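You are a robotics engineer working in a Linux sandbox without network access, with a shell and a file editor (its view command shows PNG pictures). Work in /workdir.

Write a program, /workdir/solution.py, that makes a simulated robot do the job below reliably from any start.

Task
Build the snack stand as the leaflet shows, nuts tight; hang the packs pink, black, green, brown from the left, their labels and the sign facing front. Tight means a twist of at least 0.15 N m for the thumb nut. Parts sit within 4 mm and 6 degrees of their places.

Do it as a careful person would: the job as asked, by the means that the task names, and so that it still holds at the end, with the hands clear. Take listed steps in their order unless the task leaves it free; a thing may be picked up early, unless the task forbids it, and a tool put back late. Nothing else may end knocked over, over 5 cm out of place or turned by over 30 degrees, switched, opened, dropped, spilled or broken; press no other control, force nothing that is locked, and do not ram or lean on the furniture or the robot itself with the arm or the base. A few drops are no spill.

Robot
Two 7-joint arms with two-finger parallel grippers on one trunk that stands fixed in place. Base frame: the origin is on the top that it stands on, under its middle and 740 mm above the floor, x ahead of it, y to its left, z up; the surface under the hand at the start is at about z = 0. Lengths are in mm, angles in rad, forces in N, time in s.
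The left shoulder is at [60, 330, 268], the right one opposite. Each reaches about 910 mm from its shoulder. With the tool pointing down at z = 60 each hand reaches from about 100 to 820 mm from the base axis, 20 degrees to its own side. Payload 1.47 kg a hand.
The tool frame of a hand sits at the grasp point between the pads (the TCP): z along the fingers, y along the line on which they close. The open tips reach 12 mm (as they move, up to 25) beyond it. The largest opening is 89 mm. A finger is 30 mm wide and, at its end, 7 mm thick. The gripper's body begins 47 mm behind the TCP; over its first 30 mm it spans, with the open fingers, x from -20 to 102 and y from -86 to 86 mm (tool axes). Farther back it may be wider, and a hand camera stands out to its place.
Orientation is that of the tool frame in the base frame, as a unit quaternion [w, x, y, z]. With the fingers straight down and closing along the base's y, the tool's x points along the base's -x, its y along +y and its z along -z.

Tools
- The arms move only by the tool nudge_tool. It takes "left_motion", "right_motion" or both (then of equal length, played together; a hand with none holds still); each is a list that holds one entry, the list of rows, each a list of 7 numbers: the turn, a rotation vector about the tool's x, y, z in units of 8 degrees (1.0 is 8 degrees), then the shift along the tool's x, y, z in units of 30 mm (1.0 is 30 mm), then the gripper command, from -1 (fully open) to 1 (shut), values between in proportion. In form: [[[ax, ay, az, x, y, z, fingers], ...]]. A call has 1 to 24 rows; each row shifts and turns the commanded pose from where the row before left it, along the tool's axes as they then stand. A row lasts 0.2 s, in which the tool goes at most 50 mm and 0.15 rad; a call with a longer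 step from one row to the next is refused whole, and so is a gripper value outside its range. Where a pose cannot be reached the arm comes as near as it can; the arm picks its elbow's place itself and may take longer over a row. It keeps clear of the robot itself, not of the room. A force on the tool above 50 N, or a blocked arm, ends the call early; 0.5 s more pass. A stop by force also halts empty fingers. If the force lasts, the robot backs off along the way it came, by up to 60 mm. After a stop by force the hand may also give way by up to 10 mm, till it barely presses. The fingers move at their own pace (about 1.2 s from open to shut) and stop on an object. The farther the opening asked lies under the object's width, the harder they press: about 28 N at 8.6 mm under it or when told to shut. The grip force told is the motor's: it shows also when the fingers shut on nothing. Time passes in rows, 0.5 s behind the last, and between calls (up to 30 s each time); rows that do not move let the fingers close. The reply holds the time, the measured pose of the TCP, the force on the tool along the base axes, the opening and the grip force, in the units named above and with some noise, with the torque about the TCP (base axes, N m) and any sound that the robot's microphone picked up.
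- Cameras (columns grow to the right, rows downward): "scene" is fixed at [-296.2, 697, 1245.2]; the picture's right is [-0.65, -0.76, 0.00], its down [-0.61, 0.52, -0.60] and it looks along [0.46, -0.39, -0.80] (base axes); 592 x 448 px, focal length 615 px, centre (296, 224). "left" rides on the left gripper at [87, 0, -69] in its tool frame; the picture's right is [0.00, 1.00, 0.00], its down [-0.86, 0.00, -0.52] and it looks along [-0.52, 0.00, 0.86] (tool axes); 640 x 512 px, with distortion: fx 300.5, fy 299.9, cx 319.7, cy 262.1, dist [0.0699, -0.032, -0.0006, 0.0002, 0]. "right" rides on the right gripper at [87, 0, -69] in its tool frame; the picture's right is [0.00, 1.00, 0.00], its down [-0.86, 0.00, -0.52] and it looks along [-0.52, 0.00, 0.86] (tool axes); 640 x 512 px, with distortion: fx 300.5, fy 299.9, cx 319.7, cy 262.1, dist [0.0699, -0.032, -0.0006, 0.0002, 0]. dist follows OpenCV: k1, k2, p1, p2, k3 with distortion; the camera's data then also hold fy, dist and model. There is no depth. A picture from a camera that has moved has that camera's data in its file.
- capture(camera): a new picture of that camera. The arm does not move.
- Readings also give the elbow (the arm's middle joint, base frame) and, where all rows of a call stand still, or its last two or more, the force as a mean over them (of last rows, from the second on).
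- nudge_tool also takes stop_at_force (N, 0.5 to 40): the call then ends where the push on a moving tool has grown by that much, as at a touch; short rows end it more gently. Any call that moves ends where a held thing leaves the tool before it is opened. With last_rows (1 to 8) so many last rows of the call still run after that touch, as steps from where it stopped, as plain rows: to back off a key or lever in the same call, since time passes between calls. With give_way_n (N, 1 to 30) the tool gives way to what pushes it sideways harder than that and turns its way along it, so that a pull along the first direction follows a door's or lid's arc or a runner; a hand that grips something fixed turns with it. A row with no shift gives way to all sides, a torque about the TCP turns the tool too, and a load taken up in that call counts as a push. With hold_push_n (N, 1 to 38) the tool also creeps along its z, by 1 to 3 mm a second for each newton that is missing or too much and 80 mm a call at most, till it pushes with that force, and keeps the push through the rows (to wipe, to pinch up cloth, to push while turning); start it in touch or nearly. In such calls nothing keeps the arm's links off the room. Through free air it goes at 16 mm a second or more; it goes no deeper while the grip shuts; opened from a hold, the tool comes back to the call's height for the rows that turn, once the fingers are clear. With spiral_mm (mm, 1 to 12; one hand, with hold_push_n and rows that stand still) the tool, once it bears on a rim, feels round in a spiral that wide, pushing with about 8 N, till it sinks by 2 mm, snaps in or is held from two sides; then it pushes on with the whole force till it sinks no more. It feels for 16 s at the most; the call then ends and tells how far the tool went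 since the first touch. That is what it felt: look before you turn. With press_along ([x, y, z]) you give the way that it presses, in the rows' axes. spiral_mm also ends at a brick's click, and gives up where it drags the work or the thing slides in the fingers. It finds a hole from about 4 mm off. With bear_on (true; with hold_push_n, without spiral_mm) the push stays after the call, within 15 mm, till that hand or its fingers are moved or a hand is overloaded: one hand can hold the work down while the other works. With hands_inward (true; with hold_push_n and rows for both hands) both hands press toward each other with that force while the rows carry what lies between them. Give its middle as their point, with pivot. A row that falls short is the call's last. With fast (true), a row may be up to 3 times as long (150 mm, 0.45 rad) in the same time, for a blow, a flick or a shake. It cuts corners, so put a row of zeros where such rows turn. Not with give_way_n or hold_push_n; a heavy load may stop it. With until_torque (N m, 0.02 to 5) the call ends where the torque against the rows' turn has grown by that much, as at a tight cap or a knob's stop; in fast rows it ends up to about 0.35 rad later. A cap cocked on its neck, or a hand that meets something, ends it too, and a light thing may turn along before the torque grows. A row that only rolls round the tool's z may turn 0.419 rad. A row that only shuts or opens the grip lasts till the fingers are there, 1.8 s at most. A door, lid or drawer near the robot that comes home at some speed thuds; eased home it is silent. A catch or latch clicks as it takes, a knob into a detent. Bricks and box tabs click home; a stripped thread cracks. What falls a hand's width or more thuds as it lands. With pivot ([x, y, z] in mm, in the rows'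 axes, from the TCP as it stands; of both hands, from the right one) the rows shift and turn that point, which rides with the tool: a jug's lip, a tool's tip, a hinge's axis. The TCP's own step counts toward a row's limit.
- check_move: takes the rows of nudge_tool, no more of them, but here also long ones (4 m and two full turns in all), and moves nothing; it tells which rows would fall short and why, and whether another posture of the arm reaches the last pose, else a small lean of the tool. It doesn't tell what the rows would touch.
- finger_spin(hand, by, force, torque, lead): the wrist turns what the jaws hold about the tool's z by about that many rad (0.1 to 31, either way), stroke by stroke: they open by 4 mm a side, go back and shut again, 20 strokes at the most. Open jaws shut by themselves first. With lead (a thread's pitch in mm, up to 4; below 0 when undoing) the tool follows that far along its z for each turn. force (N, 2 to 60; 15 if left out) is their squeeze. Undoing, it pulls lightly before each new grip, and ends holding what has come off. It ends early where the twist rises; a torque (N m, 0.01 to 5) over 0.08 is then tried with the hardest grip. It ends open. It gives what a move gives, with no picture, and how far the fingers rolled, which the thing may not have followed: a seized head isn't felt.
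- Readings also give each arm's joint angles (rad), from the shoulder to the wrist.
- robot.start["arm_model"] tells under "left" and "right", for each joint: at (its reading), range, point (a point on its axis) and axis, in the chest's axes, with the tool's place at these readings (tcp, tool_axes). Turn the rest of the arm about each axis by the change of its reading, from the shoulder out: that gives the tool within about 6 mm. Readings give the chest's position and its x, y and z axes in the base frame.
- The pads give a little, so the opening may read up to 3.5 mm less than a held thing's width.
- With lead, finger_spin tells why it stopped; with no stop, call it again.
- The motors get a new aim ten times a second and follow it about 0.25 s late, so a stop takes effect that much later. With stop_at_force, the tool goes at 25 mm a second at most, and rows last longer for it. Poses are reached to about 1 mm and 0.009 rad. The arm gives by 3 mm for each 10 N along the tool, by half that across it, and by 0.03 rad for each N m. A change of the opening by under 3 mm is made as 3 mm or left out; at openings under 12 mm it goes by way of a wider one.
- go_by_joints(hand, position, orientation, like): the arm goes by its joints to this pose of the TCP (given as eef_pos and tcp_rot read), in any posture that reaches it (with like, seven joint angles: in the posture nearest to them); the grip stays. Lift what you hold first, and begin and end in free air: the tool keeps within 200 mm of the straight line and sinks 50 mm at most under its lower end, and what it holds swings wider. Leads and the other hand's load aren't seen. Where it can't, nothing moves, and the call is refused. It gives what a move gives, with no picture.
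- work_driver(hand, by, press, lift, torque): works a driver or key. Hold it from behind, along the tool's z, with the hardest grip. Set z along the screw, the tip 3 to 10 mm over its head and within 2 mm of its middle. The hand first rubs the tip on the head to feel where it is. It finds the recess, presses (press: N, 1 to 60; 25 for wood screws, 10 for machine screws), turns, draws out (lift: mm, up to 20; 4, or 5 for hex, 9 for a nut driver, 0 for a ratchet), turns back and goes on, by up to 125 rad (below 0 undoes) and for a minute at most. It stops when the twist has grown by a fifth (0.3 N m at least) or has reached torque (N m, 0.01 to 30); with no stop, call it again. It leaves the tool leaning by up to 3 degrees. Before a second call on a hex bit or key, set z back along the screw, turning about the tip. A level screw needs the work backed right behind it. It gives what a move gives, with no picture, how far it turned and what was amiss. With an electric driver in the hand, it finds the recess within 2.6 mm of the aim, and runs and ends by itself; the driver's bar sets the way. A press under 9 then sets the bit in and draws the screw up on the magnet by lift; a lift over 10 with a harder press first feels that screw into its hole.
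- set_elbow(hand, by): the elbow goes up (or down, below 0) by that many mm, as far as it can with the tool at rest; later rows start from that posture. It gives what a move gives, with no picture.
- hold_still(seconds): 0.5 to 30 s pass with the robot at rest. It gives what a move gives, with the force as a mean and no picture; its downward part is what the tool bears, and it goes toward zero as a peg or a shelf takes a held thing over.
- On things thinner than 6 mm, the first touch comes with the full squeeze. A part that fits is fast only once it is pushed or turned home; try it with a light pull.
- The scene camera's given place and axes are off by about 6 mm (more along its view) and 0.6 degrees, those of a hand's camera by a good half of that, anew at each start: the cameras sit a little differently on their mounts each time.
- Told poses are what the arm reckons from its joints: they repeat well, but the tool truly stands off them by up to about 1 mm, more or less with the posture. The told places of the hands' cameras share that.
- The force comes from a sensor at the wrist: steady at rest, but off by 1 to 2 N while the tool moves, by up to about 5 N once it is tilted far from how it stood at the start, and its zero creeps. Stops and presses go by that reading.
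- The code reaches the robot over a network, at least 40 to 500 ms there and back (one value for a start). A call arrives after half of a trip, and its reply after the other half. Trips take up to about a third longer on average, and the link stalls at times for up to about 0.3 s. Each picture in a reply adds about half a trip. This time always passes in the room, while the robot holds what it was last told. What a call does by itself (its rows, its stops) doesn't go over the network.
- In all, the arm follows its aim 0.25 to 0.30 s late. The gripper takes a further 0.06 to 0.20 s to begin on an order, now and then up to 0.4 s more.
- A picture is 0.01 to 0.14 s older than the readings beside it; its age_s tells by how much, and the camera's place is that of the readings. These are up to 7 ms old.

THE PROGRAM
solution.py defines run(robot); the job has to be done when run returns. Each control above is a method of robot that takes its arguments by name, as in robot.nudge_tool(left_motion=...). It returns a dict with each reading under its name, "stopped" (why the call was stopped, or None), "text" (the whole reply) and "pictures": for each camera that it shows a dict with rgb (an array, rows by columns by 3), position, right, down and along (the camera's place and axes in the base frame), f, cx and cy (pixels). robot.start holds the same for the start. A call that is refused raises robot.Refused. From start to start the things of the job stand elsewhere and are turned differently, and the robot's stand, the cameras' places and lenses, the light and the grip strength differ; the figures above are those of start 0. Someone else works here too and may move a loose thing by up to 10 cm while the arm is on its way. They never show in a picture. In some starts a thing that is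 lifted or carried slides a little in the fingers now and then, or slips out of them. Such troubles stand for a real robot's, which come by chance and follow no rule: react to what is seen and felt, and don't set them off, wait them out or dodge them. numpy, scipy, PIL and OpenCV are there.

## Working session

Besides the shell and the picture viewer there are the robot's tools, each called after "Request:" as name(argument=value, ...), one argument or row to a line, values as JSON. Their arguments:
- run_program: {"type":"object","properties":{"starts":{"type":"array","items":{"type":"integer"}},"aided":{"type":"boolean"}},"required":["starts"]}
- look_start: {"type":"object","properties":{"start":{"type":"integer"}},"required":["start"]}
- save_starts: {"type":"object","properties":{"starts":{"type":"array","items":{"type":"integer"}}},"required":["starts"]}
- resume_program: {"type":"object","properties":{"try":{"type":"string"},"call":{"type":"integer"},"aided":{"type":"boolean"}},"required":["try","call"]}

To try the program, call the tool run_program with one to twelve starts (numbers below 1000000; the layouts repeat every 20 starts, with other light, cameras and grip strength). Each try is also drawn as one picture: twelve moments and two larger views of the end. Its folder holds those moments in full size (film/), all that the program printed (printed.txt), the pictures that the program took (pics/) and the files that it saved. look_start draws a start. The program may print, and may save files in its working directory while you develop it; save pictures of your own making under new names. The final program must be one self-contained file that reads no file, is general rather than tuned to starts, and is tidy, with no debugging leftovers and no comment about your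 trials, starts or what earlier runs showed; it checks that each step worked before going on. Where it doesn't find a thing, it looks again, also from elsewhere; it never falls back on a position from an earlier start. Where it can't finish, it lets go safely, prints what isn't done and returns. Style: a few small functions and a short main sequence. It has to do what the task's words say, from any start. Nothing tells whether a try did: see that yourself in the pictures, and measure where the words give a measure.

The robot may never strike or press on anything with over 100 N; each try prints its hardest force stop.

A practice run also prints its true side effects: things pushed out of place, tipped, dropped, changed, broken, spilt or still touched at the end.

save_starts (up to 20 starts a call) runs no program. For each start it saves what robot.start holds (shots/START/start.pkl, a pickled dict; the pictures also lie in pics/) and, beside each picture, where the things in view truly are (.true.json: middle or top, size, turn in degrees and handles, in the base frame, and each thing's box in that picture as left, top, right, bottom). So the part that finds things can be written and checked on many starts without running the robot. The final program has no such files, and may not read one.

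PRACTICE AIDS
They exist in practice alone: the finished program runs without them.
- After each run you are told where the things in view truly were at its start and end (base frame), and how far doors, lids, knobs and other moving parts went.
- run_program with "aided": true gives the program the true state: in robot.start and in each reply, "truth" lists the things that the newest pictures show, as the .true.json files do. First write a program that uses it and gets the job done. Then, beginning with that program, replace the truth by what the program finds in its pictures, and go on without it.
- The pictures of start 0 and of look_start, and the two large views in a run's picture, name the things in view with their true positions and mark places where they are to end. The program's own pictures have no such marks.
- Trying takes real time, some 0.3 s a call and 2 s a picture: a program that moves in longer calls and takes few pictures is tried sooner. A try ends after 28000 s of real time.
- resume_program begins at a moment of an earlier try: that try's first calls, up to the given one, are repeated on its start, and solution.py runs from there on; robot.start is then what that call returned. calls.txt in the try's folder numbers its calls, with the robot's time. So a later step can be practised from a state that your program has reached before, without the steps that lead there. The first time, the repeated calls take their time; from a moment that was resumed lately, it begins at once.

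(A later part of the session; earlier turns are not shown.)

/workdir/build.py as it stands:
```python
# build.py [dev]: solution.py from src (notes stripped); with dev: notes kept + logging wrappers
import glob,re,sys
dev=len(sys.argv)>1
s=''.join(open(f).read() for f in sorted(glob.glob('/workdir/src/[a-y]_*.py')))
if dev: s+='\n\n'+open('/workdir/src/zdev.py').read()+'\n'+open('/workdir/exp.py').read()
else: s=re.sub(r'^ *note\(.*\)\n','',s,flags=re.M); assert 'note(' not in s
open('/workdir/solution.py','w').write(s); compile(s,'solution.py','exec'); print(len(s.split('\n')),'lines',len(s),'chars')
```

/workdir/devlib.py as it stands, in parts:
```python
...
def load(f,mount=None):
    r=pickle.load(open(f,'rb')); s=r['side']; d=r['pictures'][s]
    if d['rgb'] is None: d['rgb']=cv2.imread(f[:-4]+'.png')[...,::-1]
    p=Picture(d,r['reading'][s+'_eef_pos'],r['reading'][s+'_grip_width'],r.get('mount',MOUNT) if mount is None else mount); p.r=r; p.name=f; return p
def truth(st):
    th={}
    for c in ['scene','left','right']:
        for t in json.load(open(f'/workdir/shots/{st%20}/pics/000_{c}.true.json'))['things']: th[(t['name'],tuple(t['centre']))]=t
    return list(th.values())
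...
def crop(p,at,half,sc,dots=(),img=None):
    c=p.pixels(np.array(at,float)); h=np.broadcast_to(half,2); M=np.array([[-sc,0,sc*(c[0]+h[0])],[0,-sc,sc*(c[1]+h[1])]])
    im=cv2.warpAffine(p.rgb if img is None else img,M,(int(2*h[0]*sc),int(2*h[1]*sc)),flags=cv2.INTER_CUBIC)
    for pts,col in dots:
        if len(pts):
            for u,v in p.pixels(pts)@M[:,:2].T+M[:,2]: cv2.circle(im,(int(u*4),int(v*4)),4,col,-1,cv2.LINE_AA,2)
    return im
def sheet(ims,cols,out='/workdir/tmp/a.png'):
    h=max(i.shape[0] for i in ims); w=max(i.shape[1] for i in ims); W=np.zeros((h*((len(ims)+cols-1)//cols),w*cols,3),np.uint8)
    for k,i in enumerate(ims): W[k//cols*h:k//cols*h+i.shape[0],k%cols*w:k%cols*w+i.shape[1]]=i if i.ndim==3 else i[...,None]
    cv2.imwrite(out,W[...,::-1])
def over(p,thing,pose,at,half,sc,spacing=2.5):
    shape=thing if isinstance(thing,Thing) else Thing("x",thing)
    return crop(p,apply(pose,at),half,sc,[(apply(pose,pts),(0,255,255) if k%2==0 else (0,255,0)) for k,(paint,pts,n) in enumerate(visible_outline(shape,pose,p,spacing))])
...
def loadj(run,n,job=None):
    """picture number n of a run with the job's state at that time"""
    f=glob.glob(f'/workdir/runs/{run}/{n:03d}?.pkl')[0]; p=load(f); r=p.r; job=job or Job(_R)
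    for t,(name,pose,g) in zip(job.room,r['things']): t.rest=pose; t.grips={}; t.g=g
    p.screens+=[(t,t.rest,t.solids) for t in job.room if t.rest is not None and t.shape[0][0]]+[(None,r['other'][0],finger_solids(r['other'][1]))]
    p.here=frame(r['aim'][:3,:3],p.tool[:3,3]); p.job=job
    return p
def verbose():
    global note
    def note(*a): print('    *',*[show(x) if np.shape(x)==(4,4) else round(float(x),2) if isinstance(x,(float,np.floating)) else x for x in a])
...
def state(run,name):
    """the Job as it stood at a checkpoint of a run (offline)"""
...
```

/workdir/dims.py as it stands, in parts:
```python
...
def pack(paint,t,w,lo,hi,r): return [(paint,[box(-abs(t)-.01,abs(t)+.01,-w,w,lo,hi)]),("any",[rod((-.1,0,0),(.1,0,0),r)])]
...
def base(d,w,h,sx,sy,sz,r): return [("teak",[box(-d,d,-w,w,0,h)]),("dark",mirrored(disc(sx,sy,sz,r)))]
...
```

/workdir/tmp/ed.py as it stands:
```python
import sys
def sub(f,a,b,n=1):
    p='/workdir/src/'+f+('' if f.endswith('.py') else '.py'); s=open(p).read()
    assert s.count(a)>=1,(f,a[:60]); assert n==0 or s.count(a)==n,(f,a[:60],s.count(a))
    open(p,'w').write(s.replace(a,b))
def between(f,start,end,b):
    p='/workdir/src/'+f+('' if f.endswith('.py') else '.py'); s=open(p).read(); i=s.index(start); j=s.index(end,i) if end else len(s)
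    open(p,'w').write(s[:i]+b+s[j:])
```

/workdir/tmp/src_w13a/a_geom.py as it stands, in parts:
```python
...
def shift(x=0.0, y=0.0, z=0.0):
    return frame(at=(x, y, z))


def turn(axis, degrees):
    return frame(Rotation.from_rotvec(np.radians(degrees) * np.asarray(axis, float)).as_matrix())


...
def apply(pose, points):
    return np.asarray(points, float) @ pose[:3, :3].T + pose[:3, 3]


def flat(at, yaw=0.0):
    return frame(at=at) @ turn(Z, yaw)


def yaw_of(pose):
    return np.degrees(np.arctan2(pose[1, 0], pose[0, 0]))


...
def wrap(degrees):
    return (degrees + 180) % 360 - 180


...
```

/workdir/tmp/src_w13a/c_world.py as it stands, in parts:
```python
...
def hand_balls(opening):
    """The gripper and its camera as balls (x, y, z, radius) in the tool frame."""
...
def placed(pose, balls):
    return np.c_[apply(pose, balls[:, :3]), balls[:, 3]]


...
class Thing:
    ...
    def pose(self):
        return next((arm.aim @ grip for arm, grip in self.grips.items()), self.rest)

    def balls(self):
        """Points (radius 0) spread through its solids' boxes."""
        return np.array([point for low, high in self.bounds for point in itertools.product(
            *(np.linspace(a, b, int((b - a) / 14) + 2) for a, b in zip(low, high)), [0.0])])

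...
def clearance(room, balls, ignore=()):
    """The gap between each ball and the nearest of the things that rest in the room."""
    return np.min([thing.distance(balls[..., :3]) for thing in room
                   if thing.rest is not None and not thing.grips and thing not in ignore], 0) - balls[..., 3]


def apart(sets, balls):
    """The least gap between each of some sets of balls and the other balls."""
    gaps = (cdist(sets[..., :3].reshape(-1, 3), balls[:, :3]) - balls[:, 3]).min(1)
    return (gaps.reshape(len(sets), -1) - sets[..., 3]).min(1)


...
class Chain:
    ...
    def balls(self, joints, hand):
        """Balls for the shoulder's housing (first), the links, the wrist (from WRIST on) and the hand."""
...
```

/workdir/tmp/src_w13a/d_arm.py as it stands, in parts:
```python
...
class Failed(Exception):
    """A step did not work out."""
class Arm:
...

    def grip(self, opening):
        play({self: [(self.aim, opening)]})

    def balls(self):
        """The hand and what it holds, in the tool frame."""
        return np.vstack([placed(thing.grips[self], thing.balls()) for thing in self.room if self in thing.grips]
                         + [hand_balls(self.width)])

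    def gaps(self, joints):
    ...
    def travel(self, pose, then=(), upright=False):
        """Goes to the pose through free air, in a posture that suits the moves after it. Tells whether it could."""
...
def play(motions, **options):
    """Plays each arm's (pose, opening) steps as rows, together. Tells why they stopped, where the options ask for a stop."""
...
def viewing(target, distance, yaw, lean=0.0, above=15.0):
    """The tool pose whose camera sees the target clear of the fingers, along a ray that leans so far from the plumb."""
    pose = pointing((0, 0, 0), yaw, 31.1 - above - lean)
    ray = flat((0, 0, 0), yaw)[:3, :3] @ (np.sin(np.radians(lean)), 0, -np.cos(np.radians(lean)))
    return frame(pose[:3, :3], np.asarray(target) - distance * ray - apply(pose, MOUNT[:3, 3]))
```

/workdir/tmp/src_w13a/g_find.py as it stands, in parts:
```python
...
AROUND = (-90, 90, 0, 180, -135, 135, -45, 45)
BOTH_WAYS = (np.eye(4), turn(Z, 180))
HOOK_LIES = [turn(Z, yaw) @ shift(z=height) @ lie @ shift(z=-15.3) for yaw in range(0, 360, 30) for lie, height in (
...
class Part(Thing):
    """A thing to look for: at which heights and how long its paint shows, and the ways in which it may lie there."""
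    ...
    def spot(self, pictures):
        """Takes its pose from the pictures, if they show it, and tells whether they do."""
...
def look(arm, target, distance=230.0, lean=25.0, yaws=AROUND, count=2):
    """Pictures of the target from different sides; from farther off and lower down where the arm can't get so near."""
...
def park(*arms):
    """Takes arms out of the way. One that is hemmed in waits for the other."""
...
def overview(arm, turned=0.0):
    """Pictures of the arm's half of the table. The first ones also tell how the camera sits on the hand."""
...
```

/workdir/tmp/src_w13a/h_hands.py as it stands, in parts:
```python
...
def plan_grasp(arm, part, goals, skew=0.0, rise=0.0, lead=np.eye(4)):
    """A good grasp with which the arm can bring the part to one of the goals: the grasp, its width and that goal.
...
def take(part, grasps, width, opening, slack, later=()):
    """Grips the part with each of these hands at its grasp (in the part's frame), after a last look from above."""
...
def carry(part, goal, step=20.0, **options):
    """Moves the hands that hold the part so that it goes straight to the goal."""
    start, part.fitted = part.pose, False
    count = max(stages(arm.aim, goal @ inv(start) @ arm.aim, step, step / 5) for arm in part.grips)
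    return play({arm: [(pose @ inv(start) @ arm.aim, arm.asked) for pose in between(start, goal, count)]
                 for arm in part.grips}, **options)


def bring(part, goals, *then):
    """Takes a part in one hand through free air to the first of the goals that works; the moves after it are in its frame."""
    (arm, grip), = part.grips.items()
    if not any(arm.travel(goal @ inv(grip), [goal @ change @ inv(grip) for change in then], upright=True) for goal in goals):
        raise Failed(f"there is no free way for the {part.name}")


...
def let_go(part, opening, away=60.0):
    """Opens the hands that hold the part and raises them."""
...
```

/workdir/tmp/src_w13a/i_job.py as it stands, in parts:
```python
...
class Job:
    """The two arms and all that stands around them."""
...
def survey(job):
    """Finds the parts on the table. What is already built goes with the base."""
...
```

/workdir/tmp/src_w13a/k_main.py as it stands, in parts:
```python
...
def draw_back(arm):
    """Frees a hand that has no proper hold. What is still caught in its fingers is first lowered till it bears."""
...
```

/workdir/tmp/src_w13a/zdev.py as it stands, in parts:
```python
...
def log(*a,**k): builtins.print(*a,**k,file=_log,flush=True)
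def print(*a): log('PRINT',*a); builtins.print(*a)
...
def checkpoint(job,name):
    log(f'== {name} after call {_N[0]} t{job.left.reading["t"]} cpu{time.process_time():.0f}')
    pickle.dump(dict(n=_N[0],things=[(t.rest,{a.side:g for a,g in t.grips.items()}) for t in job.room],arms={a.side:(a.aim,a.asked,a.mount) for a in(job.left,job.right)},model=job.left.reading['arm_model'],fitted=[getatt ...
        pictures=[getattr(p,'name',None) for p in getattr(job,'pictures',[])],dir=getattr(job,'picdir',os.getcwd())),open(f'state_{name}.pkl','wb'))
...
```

View /workdir/runs/041_start278/film.png

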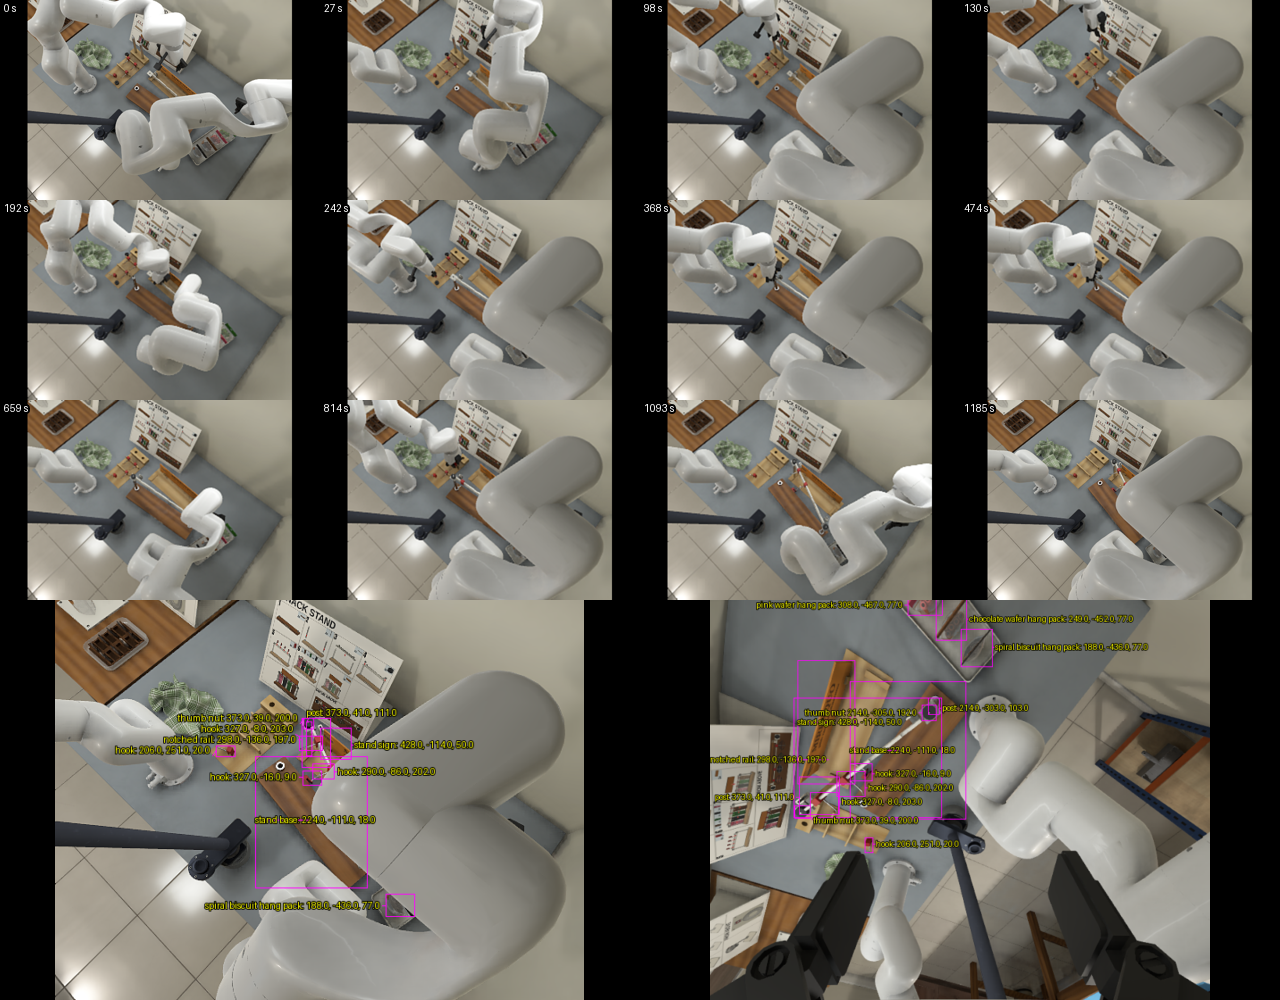

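```bash
cd /workdir && grep -n -B14 -A3 "passed its limit" runs/041_start274/log.txt | head -24 | sed -E 's/\[ +/[/g; s/ +/ /g' | cut -c1-200; for r in 260 265; do echo; W=170 ./lg 041_start$r "step 14" | grep -E "\*|PRINT|nudge17|nudge1 |stopped" | grep -v -E "(base|board|sign|leaflet) spot" | head -24; done
```

```text
317- #222 l nudge24 t623.4 p[215.7 102. 215.2] y-63.5 z[0.004 0.002] w33.6/0 F[0.6 -0.1 0.1] M[0.01 0.05 0. ] {'until_torque': 0.12} 
318- #223 l nudge24 t632.5 p[215.8 102.5 215.8] y-63.8 z[0.002 -0.001] w32.8/0 F[0.1 -0.1 0.2] M[0. -0.02 -0.01] {'until_torque': 0.12} 
319- #224 l nudge24 t640.7 p[215.4 102.3 215.6] y-63.6 z[0.001 0.002] w32.4/0 F[0.6 0.1 0.1] M[-0.02 0.06 -0.01] {'until_torque': 0.12} 
320- #225 l nudge24 t649.8 p[214.9 102.3 215.8] y-63.6 z[0.003 0.001] w32.8/0 F[0.6 0.5 -0.1] M[-0.08 0.05 0. ] {'until_torque': 0.12} 
321- #226 l nudge24 t658.9 p[215.4 102.3 215.3] y-63.8 z[0. 0.] w32.8/0 F[0.5 -0.4 0.2] M[0.05 0.03 -0.01] {'until_torque': 0.12} 
322- #227 l nudge24 t663.9 p[215.7 101.9 214.5] y-78.0 z[0. -0.003] w25.2/28 F[0.1 0.7 0.1] M[0. -0.01 -0.04] {'until_torque': 0.12} stopped in row 13 (left hand): the torque grew by the amount asked;
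323- #228 l nudge1 t665.0 p[215.6 102.1 215.6] y-78.3 z[0.002 -0.001] w33.2/0 F[0.3 -0.2 0.3] M[0.03 0.01 0. ] 
324- #229 l nudge3 t666.3 p[216.1 102.4 215.3] y-64.5 z[0.002 -0.001] w33.2/0 F[0.3 0.1 0.2] M[-0.03 0.01 -0.01] 
325- #230 l nudge2 t668.0 p[216.6 102. 215.3] y-64.0 z[0.001 -0.003] w26.0/28 F[-0.6 2.5 8.2] M[0.02 0.12 0.01] 
326- #231 l nudge1 t668.8 p[217. 101.9 215.3] y-67.8 z[0.004 -0.005] w26.0/28 F[-0.9 3.5 8.4] M[0.07 0.08 0.11] 
327- #232 l nudge1 t669.7 p[217.2 101.9 215.2] y-71.8 z[0.005 -0.006] w26.0/28 F[-0.6 3.6 8.5] M[0.03 0.12 0.14] 
328- #233 l nudge1 t670.6 p[216.8 101.8 215. ] y-75.9 z[0.008 -0.003] w26.0/28 F[-0.1 1.2 7.5] M[-0.07 0.08 0.1 ] 
329- #234 l nudge1 t671.4 p[216.5 101.6 214.8] y-80.1 z[0.005 -0.01 ] w25.6/28 F[0.1 1.2 7.7] M[-0.02 0.03 0.11] 
330- #235 l nudge1 t672.3 p[216.6 101.6 214.5] y-84.2 z[0.009 -0.008] w25.6/28 F[0.4 -0.4 4.9] M[-0.02 0. 0.03] 
331: #236 l nudge1 t673.3 p[217.4 102.1 214.3] y-86.4 z[-0.002 0.007] w25.2/28 F[-0.5 0.3 0.3] M[0.07 0.16 0. ] stopped in row 1 (left hand): the force on the tool passed its limit at 50 N (the readin
332- * re-based [-0.297 1.904 -2.64 0.069 0.409 0. ]
333:PRINT thumb nut: stopped in row 1 (left hand): the force on the tool passed its limit at 50 N (the readings are from after the stop); the commanded pose is now the measured one
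334- #237 l nudge24 t674.6 p[217.3 103.5 211.2] y-86.4 z[-0. 0.003] w25.2/28 F[0. 1.3 0.5] M[-0.02 0.02 0.01] {'stop_at_force': 3} stopped in row 3 (left hand): the force on the tool changed by as muc
335- #238 l nudge1 t675.9 p[217.3 102.3 211.2] y-86.4 z[-0. 0.003] w35.2/0 F[0.6 0. 0. ] M[-0.01 0.05 0. ] stops so far: 1, the hardest at 50 N
336- #239 l nudge12 t679.0 p[216.8 102.4 271. ] y-86.4 z[-0. 0.003] w35.2/0 F[0.2 -0.2 -0.2] M[0.02 0. -0.01] {'stop_at_force': 10} stops so far: 1, the hardest at 50 N

 #519 r nudge1 t1302.4 p[212.4 -71.5 258.3] y81.5 z[-0.024 -0.005] w20.1/0 F[-0.2 -0.3 0.3] M[0.04 -0.03 -0.01] 
 * brown pack check [264.1 -330. 135.8] y4.8 z[0.011 0.005] 0.75 [-0.423 -0.474 -0.039 -0.113 -1.352 0.374]
 #525 r nudge1 t1311.5 p[262.7 -305.5 152.6] y94.9 z[-0.008 -0.] w2.0/19 F[0.1 -0.5 0.2] M[0.09 -0.01 -0.01] 
 #526 r nudge17 t1312.9 p[263. -305.2 194.4] y94.8 z[-0.008 -0.] w0.0/19 F[0. -0.7 -0.1] M[0.11 0. -0.01] stopped in row 5 (right hand): the held thing left the tool; the
PRINT brown pack: it slipped from the right hand
 #527 r nudge1 t1314.2 p[262.9 -305.2 194.1] y94.9 z[-0.008 -0.] w13.9/0 F[-0.2 -0.5 0.4] M[0.07 -0.03 -0.01] 
 #530 l nudge1 t1322.7 p[159.3 329.4 599.6] y-120.0 z[-0.001 -0.003] w88.7/0 F[-0.1 -0.2 0.1] M[0.05 0. 0.] 
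 #538 r nudge1 t1339.7 p[161.1 -330.1 599.7] y120.1 z[0.002 0.003] w88.7/0 F[-0.2 -0.5 0.3] M[0.09 -0.04 -0.01] 
 * brown pack spot 14 [265.3 -326.3 134.8] y5.4 z[0.01 0.007] 0.85
 #555 r nudge1 t1376.6 p[160.3 -330.3 599.7] y119.9 z[-0.001 -0.002] w20.1/0 F[-0.3 -0.2 0.1] M[0.03 -0.04 -0.03] 
 * brown pack check [263.9 -326.8 134.8] y4.9 z[-0.003 0.004] 0.71 [-1.429 -0.272 -0.027 -0.055 -0.69 -0.48]
 #560 r nudge1 t1385.3 p[261.6 -302. 152.1] y94.9 z[0.007 -0.004] w2.0/20 F[-0.1 -0.4 0.6] M[0.06 -0.03 -0.01] 
 #561 r nudge17 t1387.1 p[261.3 -301.7 212.6] y94.9 z[0.007 -0.004] w0.0/19 F[-0.2 -0.5 0.6] M[0.07 -0.04 -0.01] stopped in row 7 (right hand): the held thing left the to
PRINT brown pack: it slipped from the right hand
 #562 r nudge1 t1388.3 p[261.3 -301.6 212.5] y94.9 z[0.007 -0.004] w13.9/0 F[-0.3 -0.6 0.3] M[0.09 -0.04 -0.02] 
 #565 l nudge1 t1394.9 p[159.8 330.2 600.2] y-120.1 z[-0.001 0.002] w88.7/0 F[0.4 0. 0.1] M[0.02 0.07 0.] 
 #573 r nudge1 t1411.8 p[159.9 -329.9 600.] y120.0 z[0.001 0.002] w88.7/0 F[0.1 -0.4 -0.2] M[0.06 0. -0.01] 
 #585 r nudge1 t1439.8 p[160.1 -329.6 600.2] y120.0 z[-0.002 0.001] w88.7/0 F[-0.2 -0.6 0.5] M[0.08 -0.04 -0.02] 
 * brown pack spot 0 [0. 0. 0.] y0.0 z[0. 0.] 0.0
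 * brown pack spot 7 [275.8 -221.1 136.5] y-8.6 z[0.027 -0.004] 0.24
 #597 r nudge1 t1461.4 p[160.1 -329.7 600.] y120.3 z[-0.002 0.001] w20.4/0 F[-0.3 -0.7 0.1] M[0.1 -0.04 -0.02] 
 * brown pack check [264.8 -326.8 195.2] y-0.2 z[-0.004 0.005] 0.14 [0.913 -0.123 -0.005 -0.02 -0.055 -5.074]
PRINT brown pack: the brown pack is not where it was
 #602 l nudge1 t1470.4 p[160. 329.9 599.9] y-119.9 z[-0.002 -0.001] w88.7/0 F[0.2 -0.1 0.3] M[0.03 0.04 -0.01] 

 #489 r nudge1 t1272.9 p[225. -46.1 258.8] y91.8 z[-0.022 -0.009] w19.9/0 F[-0.3 0.3 0.] M[-0.06 -0.04 0.] 
 * brown pack check [273.6 -343.5 136.4] y4.9 z[0.026 0.007] 0.84 [-0.32 -0.062 -0.012 -0.09 -0.838 0.458]
 #495 r nudge1 t1282.8 p[272.7 -318.3 153.6] y94.9 z[-0.025 -0.004] w2.0/24 F[0. 0.4 0.1] M[-0.07 -0.04 0.01] 
 #496 r nudge17 t1284.6 p[271.5 -318.2 207.4] y94.9 z[-0.025 -0.004] w0.0/23 F[0. 0.2 -0.1] M[-0.04 0. 0.01] stopped in row 6 (right hand): the held thing left the tool; 
PRINT brown pack: it slipped from the right hand
 #497 r nudge1 t1286.0 p[271.6 -318.2 207.2] y94.9 z[-0.025 -0.004] w14.0/0 F[-0.1 0.1 -0.3] M[-0.03 0. 0.] 
 #500 l nudge1 t1293.9 p[159.7 330.1 599.9] y-120.0 z[0.002 0.004] w88.8/0 F[0.3 0.8 -0.1] M[-0.1 0. 0.02] 
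 #508 r nudge1 t1311.6 p[160.5 -329.7 599.5] y120.0 z[-0.001 0.003] w88.8/0 F[-0.2 0.2 0.] M[-0.03 -0.02 0.] 
 #520 r nudge1 t1336.7 p[159.8 -330.4 600.3] y120.1 z[-0.003 0.002] w88.8/0 F[-0.2 0.4 0.] M[-0.06 -0.02 0.] 
 * brown pack spot 0 [0. 0. 0.] y0.0 z[0. 0.] 0.0
 * brown pack spot 0 [0. 0. 0.] y0.0 z[0. 0.] 0.0
 #532 r nudge1 t1359.5 p[160.4 -330.6 599.9] y119.9 z[-0.001 0.003] w19.6/0 F[-0.2 0.2 -0.1] M[-0.03 -0.02 0.01] 
 * brown pack check [272.6 -343.5 190.] y6.2 z[0.025 0.008] 0.02 [-0.966 0.064 -0.025 -0.038 -0.037 1.352]
PRINT brown pack: the brown pack is not where it was
 #537 l nudge1 t1369.2 p[160.2 330.1 600.2] y-119.9 z[0.004 -0.002] w88.8/0 F[0. 1. -0.4] M[-0.14 -0.03 0.01] 
 #545 r nudge1 t1387.0 p[160.3 -329.9 600.3] y119.9 z[-0.002 0.004] w88.8/0 F[-0.2 0.3 -0.1] M[-0.06 -0.02 0.] 
 #557 r nudge1 t1416.7 p[160.1 -330. 600.4] y120.0 z[-0.001 -0.002] w88.8/0 F[-0.3 0.4 -0.2] M[-0.06 -0.05 0.] 
 * brown pack spot 0 [0. 0. 0.] y0.0 z[0. 0.] 0.0
 * brown pack spot 7 [274.2 -134.3 136.2] y76.7 z[-0. -0.] 0.1
 #569 r nudge1 t1440.3 p[160.2 -329.9 599.8] y119.9 z[0. -0.] w19.6/0 F[-0.1 0.4 0.] M[-0.05 -0.01 0.01] 
 * brown pack check [271.7 -343.5 190.] y6.1 z[0.025 0.008] 0.02 [-1.888 0.13 -0.049 -0.036 -0.065 1.183]
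PRINT brown pack: the brown pack is not where it was
 #574 l nudge1 t1450.0 p[160.1 329.7 600.2] y-119.7 z[0.001 0.003] w88.8/0 F[0.2 0.9 -0.3] M[-0.13 0. 0.02] 
 #584 r nudge1 t1468.9 p[159.7 -330. 600.] y120.1 z[0. -0.] w88.8/0 F[-0.1 0.4 0.1] M[-0.05 -0.01 0.01] 
```

View /workdir/runs/041_start260/film.png

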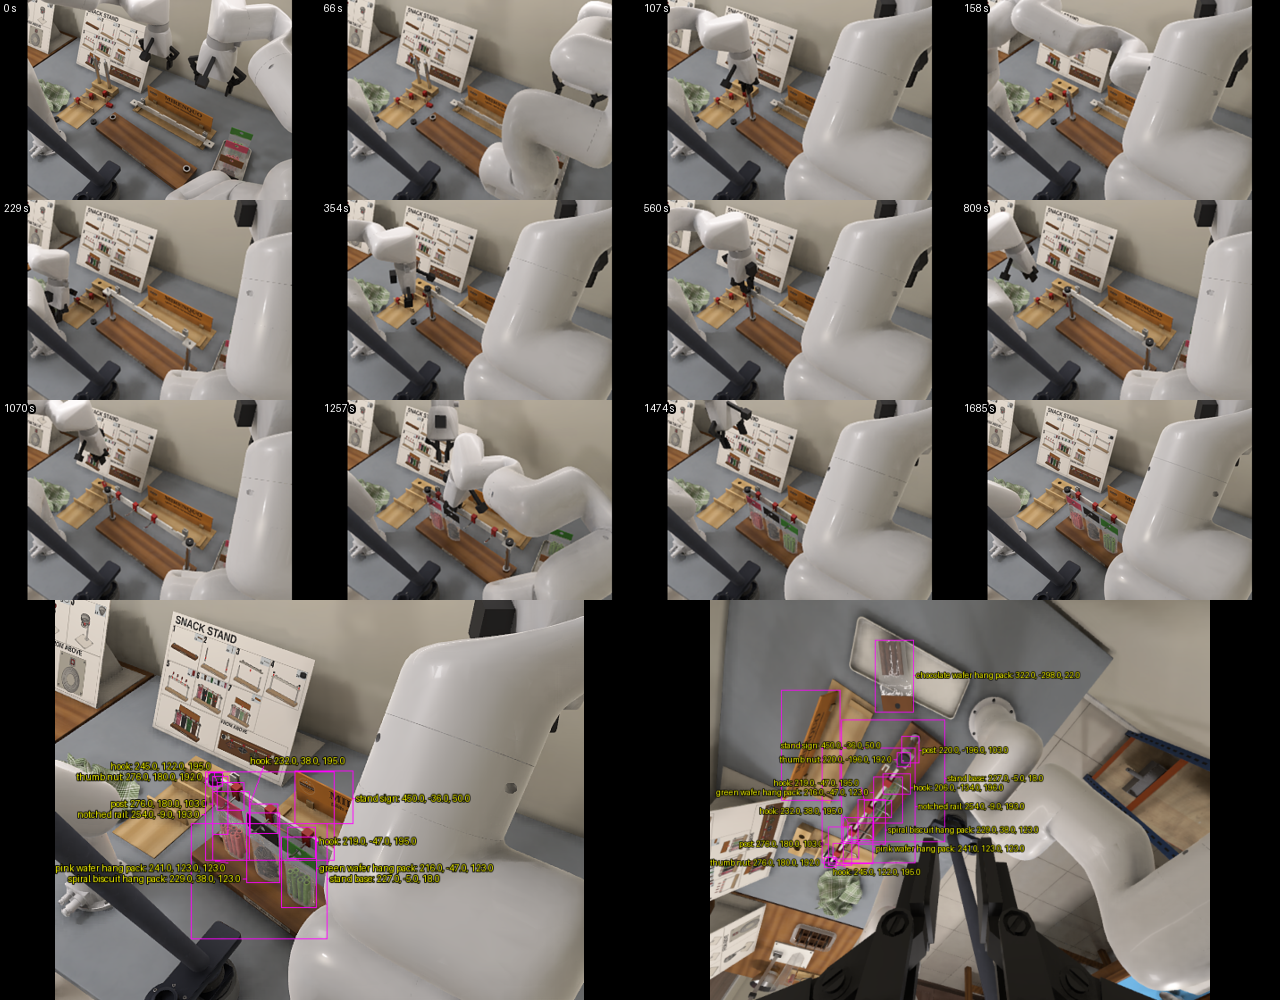

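```bash
cd /workdir && for r in 260 265; do W=120 ./lg 041_start$r "step 14" | grep picture | head -32 | tail -16 | awk '{printf "%s ", $3}'; echo; done; cat > tmp/c1.py <<'E'
from devlib import *
ims=[]
for run,at,ns in (('041_start260',(322,-298,22),(580,582,584)),('041_start265',(163,-276,32),(515,517,519))):
    fs=sorted(glob.glob(f'/workdir/runs/{run}/*r.pkl')); fs=[f for f in fs if int(os.path.basename(f)[:3])>ns[0]][:6]
    for f in fs:
        p=load(f); print(os.path.basename(f),p.pose[:3,3].round(),end='; '); ims.append(crop(p,at,100,1.6))
sheet(ims,4)
E
./py tmp/c1.py
```

```text
591r 593r 595r 599r 604l 606l 608l 617r 619r 621r 629r 631r 633r 637r 642l 644l 
555r 563r 565r 567r 571r 576l 578l 580l 589r 591r 593r 601r 603r 605r 609r 614l 
581r.pkl [ 328. -276.  473.]; 583r.pkl [ 354. -218.  473.]; 591r.pkl [325. -60. 472.]; 593r.pkl [ 330. -277.  472.]; 595r.pkl [ 356. -221.  472.]; 599r.pkl [ 268. -393.  328.]; 516r.pkl [ 329. -281.  473.]; 518r.pkl [ 350. -220.  473.]; 526r.pkl [330. -61. 473.]; 528r.pkl [ 329. -279.  473.]; 530r.pkl [ 350. -219.  473.]; 534r.pkl [ 283. -406.  324.]; 
```

View /workdir/tmp/a.png

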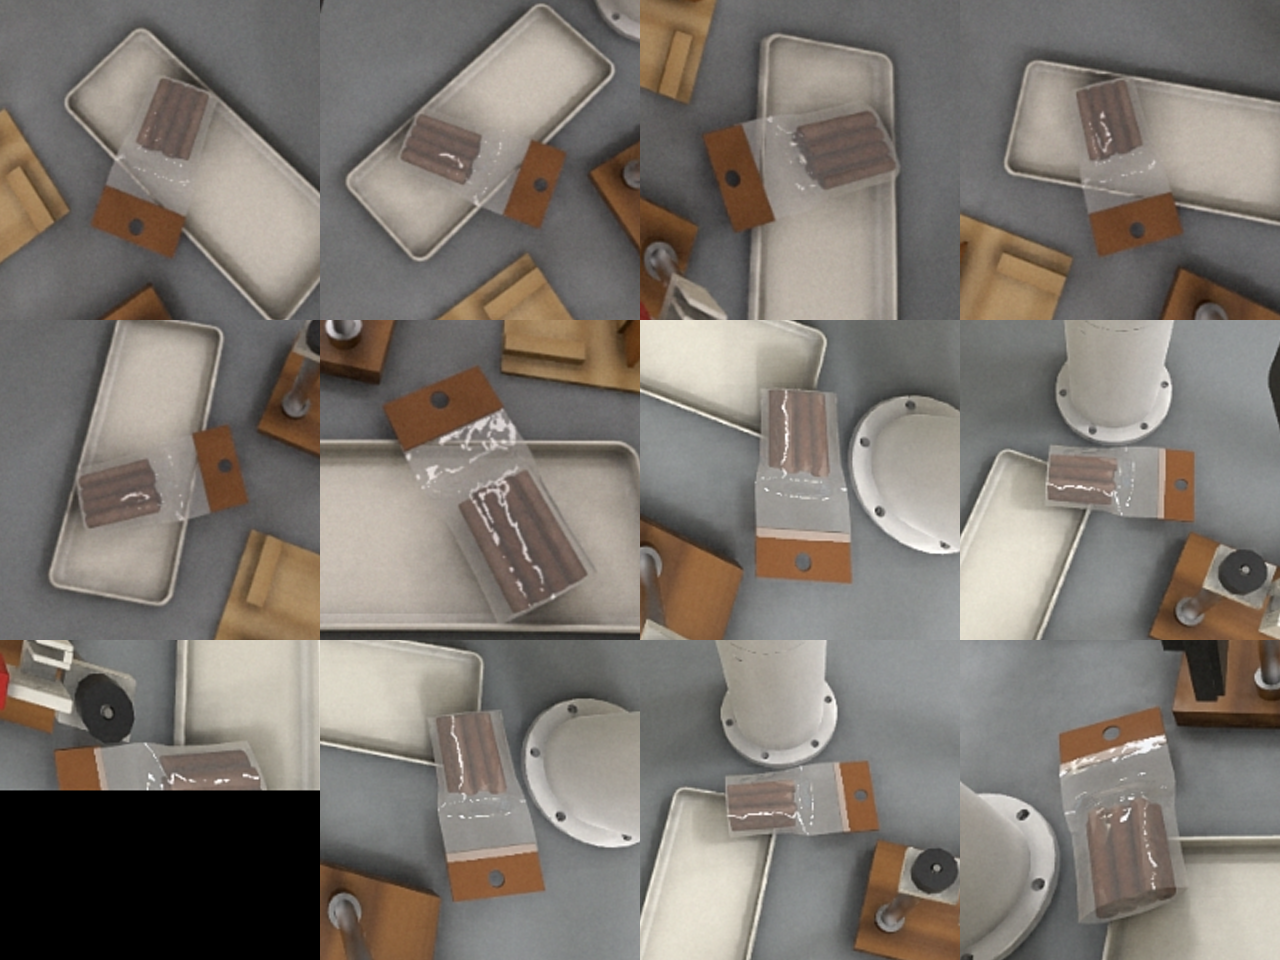

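```bash
cd /workdir && cat > tmp/c1.py <<'E'
from devlib import *
import re
for t in truth(0):
    if 'pack' in t['name'] or 'tray' in t['name']: print({k:v for k,v in t.items() if k!='box'})
print([t for t in truth(2) if 'tray' in t['name']])
ims=[]
for run in ('041_start260','041_start262'):
    s=state(run,'s0'); L=open(f'/workdir/runs/{run}/log.txt').read().split('== s0')[0]
    ns=re.findall(r'picture (\d+r)',L)[-2:]
    for n in ns:
        p=load(f'/workdir/runs/{run}/{n}.pkl'); print(n,p.pose[:3,3].round())
        ims.append(crop(p,np.mean([k.rest[:3,3] for k in s.packs],0)-(0,0,45),(110,130),1.9))
sheet(ims,4)
E
./py tmp/c1.py
```

```text
{'name': 'pink wafer hang pack', 'centre': [325.0, -324.0, 77.0], 'size': [76.0, 33.0, 145.0], 'yaw': -85.0, 'tilt': 0, 'foot_top_z': [4.0, 149.0]}
{'name': 'spiral biscuit hang pack', 'centre': [201.0, -335.0, 77.0], 'size': [76.0, 33.0, 145.0], 'yaw': -85.0, 'tilt': 0, 'foot_top_z': [4.0, 149.0]}
{'name': 'green wafer hang pack', 'centre': [387.0, -319.0, 77.0], 'size': [76.0, 35.0, 145.0], 'yaw': -85.0, 'tilt': 0, 'foot_top_z': [4.0, 149.0]}
{'name': 'chocolate wafer hang pack', 'centre': [264.0, -329.0, 77.0], 'size': [76.0, 33.0, 145.0], 'yaw': -85.0, 'tilt': 0, 'foot_top_z': [4.0, 149.0]}
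[{'name': 'pouch tray', 'centre': [319.0, -497.0, 9.0], 'size': [110.0, 270.0, 18.0], 'yaw': -88.0, 'tilt': 0, 'foot_top_z': [0.0, 18.0], 'box': [287, -6, 396, 234]}]
024r [ 472. -328.  343.]
026r [ 125. -416.  342.]
026r [ 490. -486.  344.]
028r [ 128. -490.  344.]
```

View /workdir/tmp/a.png

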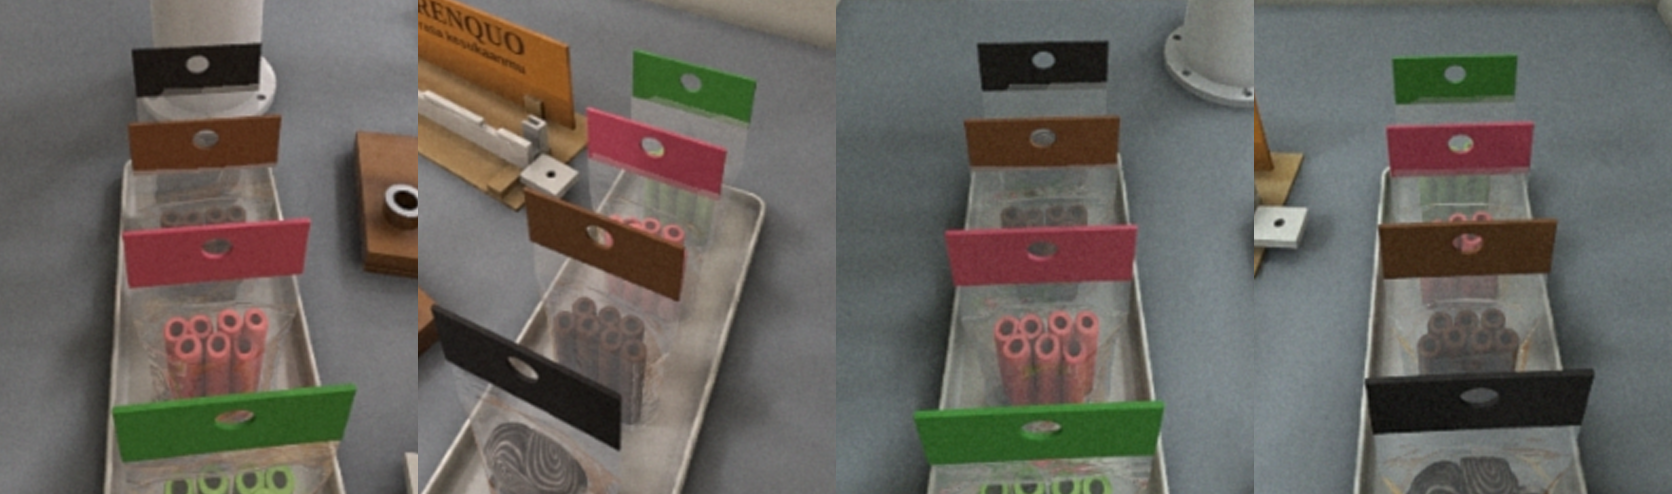

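```bash
cd /workdir && cat > tmp/c1.py <<'E'
from devlib import *
import re
verbose()
ways=[shift(z=h)@way@turn(Y,90)@shift(z=4.7) for way in BOTH_WAYS for h in (8,28)]
ims=[]
for run,at,first in (('041_start260',(322,-298,22),564),('041_start265',(163,-276,32),499)):
    ns=sorted(int(os.path.basename(f)[:3]) for f in glob.glob(f'/workdir/runs/{run}/*[lr].pkl') if os.path.basename(f)[0].isdigit())
    ns=[n for n in ns if n>first]
    for k in (0,10,20):
        P=[loadj(run,n) for n in ns[k:k+6]]; job=P[0].job; pack=job.packs[3]
        for p in P: p.screens=[s for s in p.screens]
        f=Part(pack.name,pack.shape,[5,20,35],(55,100),ways,(10,10,10,8,8,8)); t=time.time()
        print(run,[p.name[-8:-4] for p in P],f.spot(P),round(time.time()-t))
        if f.rest is not None: print('   centre',apply(f.rest,(0,0,-60)).round(1),at,'z',f.rest[:3,2].round(2),'y',f.rest[:3,1].round(2))
        if k==0:
            for p in P[4:6]: ims.append(over(p,pack.shape[:2]+[('any',pack.shape[2][1])],f.rest,(0,0,-60),62,3.4))
sheet(ims,4)
E
./py tmp/c1.py
```

```text
    * brown pack spot 8 [259.9 -99.   16.6] yaw 170.5 z[ 0.99 -0.15] 0.59
041_start260 ['567l', '569l', '571l', '579r', '581r', '583r'] True 1
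   centre [201.7 -84.7  21.4] (322, -298, 22) z [ 0.99 -0.15 -0.06] y [ 0.15  0.99 -0.01]
    * brown pack spot 24 [278.9  53.9  -7.8] yaw 124.2 z[ 0.99 -0.16] 0.74
041_start260 ['604l', '606l', '608l', '617r', '619r', '621r'] True 1
   centre [219.7  64.   -9.6] (322, -298, 22) z [ 0.99 -0.16  0.01] y [0.16 0.99 0.01]
    * brown pack spot 12 [ 256.  -108.2    2.9] yaw -87.9 z[ 0.99 -0.14] 0.69
041_start260 ['642l', '644l', '646l', '652r', '654r', '656r'] True 1
   centre [ 196.5 -100.3    1.9] (322, -298, 22) z [ 0.99 -0.13  0.01] y [ 0.13  0.99 -0.09]
    * brown pack spot 4 [ 429.  -137.5    4.3] yaw -160.2 z[-1.   -0.07] 0.36
    * brown pack spot 8 [ 255.8 -163.5   39. ] yaw -21.0 z[0.04 1.  ] 0.26
041_start265 ['502l', '504l', '506l', '514r', '516r', '518r'] False 1Traceback (most recent call last):
  File "/workdir/tmp/c1.py", line 16, in <module>
    for p in P[4:6]: ims.append(over(p,pack.shape[:2]+[('any',pack.shape[2][1])],f.rest,(0,0,-60),62,3.4))
                                ~~~~^^^^^^^^^^^^^^^^^^^^^^^^^^^^^^^^^^^^^^^^^^^^^^^^^^^^^^^^^^^^^^^^^^^^^
  File "/workdir/devlib.py", line 31, in over
    return crop(p,apply(pose,at),half,sc,[(apply(pose,pts),(0,255,255) if k%2==0 else (0,255,0)) for k,(paint,pts,n) in enumerate(visible_outline(shape,pose,p,spacing))])
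                  ~~~~~^^^^^^^^^
  File "/workdir/src/a_geom.py", line 46, in apply
    return np.asarray(points, float) @ pose[:3, :3].T + pose[:3, 3]
                                       ~~~~^^^^^^^^
TypeError: 'NoneType' object is not subscriptable
```

View /workdir/tmp/a.png

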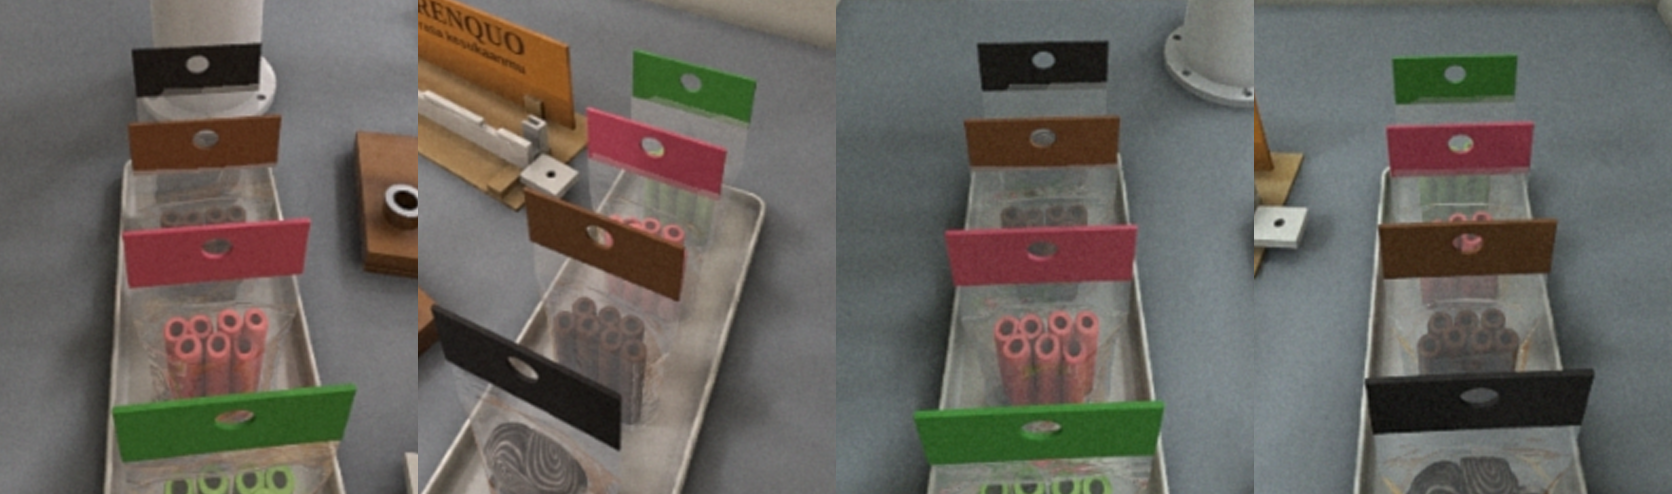

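```bash
cd /workdir && cat > tmp/e1.py <<'E'
from ed import *
sub('g_find','''        if len(taken) < count and all(abs(wrap(yaw - other)) > 80 for other in taken) \\
                and arm.travel(viewing(target, distance + farther, yaw, lean + lower_down)):
''','''        pose = viewing(target, distance + farther, yaw, lean + lower_down)
        if len(taken) < count and all(abs(wrap(yaw - other)) > 80 for other in taken) \\
                and clearance(arm.room, placed(pose, ANY_OPENING)).min() > 8 and arm.travel(pose):
''')
sub('g_find','''BOTH_WAYS = ''','''ANY_OPENING = np.vstack([hand_balls(opening) for opening in (0, 30, 60, 89)])
BOTH_WAYS = ''')
sub('d_arm','''    def grip(self, opening):
        play({self: [(self.aim, opening)]})
''','''    def grip(self, opening):
        """Sets the opening of the empty hand."""
        before = self.asked
        play({self: [(self.aim, opening)]})
        if self.width > opening + 5:
            play({self: [(self.aim, before)]})
            raise Failed(f"something is between the {self.side} fingers")
''')
E
PYTHONPATH=tmp python tmp/e1.py; cat > exp.py <<'E'
def topple(job,pack,rng):
    arm=job.right
    plan=plan_grasp(arm,pack,[pack.rest],rise=165)
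    take(pack,{arm:plan[0]},3.0,20,(3,1,.3,.3,1,3),[shift(z=165)])
    carry(pack,shift(z=165)@pack.pose,10)
    goals=[]
    for _ in range(60):
        at=pack.origin[:3,3]*(1,1,0)+np.r_[rng.uniform(-110,110,2),22]
        g=flat(at,rng.uniform(-90,90))@turn(Y,rng.choice([-28,28]))@shift(z=136)
        lie=flat(at,yaw_of(g))@turn(Y,90*np.sign(g[:3,2]@flat((0,0,0),yaw_of(g))[:3,0]))@shift(z=136)
        room=[t for t in job.room if t is not job.clutter and t is not job.walls]
        if min(clearance(room,placed(x,pack.balls()),[pack]).min() for x in(g,lie))>8 and apart(placed(lie,pack.balls())[None],arm.chain.column)>-10: goals.append(shift(z=50)@g)
    bring(pack,goals,shift(z=-40))
    carry(pack,shift(z=-48)@pack.pose,5,stop_at_force=3)
    let_go(pack,30); g=pack.rest; pack.rest=None; park(arm)
    return g
def run(robot):
    try:
        job=Job(robot); survey(job); rng=np.random.default_rng(int(abs(job.base.rest[0,3])*100)); at=[]
        for k in rng.permutation(4)[:2]:
            try: at.append(topple(job,job.packs[k],rng))
            except Failed as e: print(e); draw_back(job.right); job.packs[k].grips={}
        checkpoint(job,'toppled')
        P=overview(job.left)+overview(job.right); T={t['name']:t for p in P for t in p.truth or () if 'pack' in t['name']}
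        for t in T.values():
            log('TRUTH',t)
            if t['tilt']>30: log('LOOK',t['name']); look(job.right,np.array(t['centre']),260,count=3)
        park(job.right); checkpoint(job,'end')
    except Exception as e:
        log(traceback.format_exc()); builtins.print('CRASH',repr(e)[:200])
E
cp exp.py tmp/exp_topple.py; python build.py dev
```

```text
1808 lines 93362 chars
```

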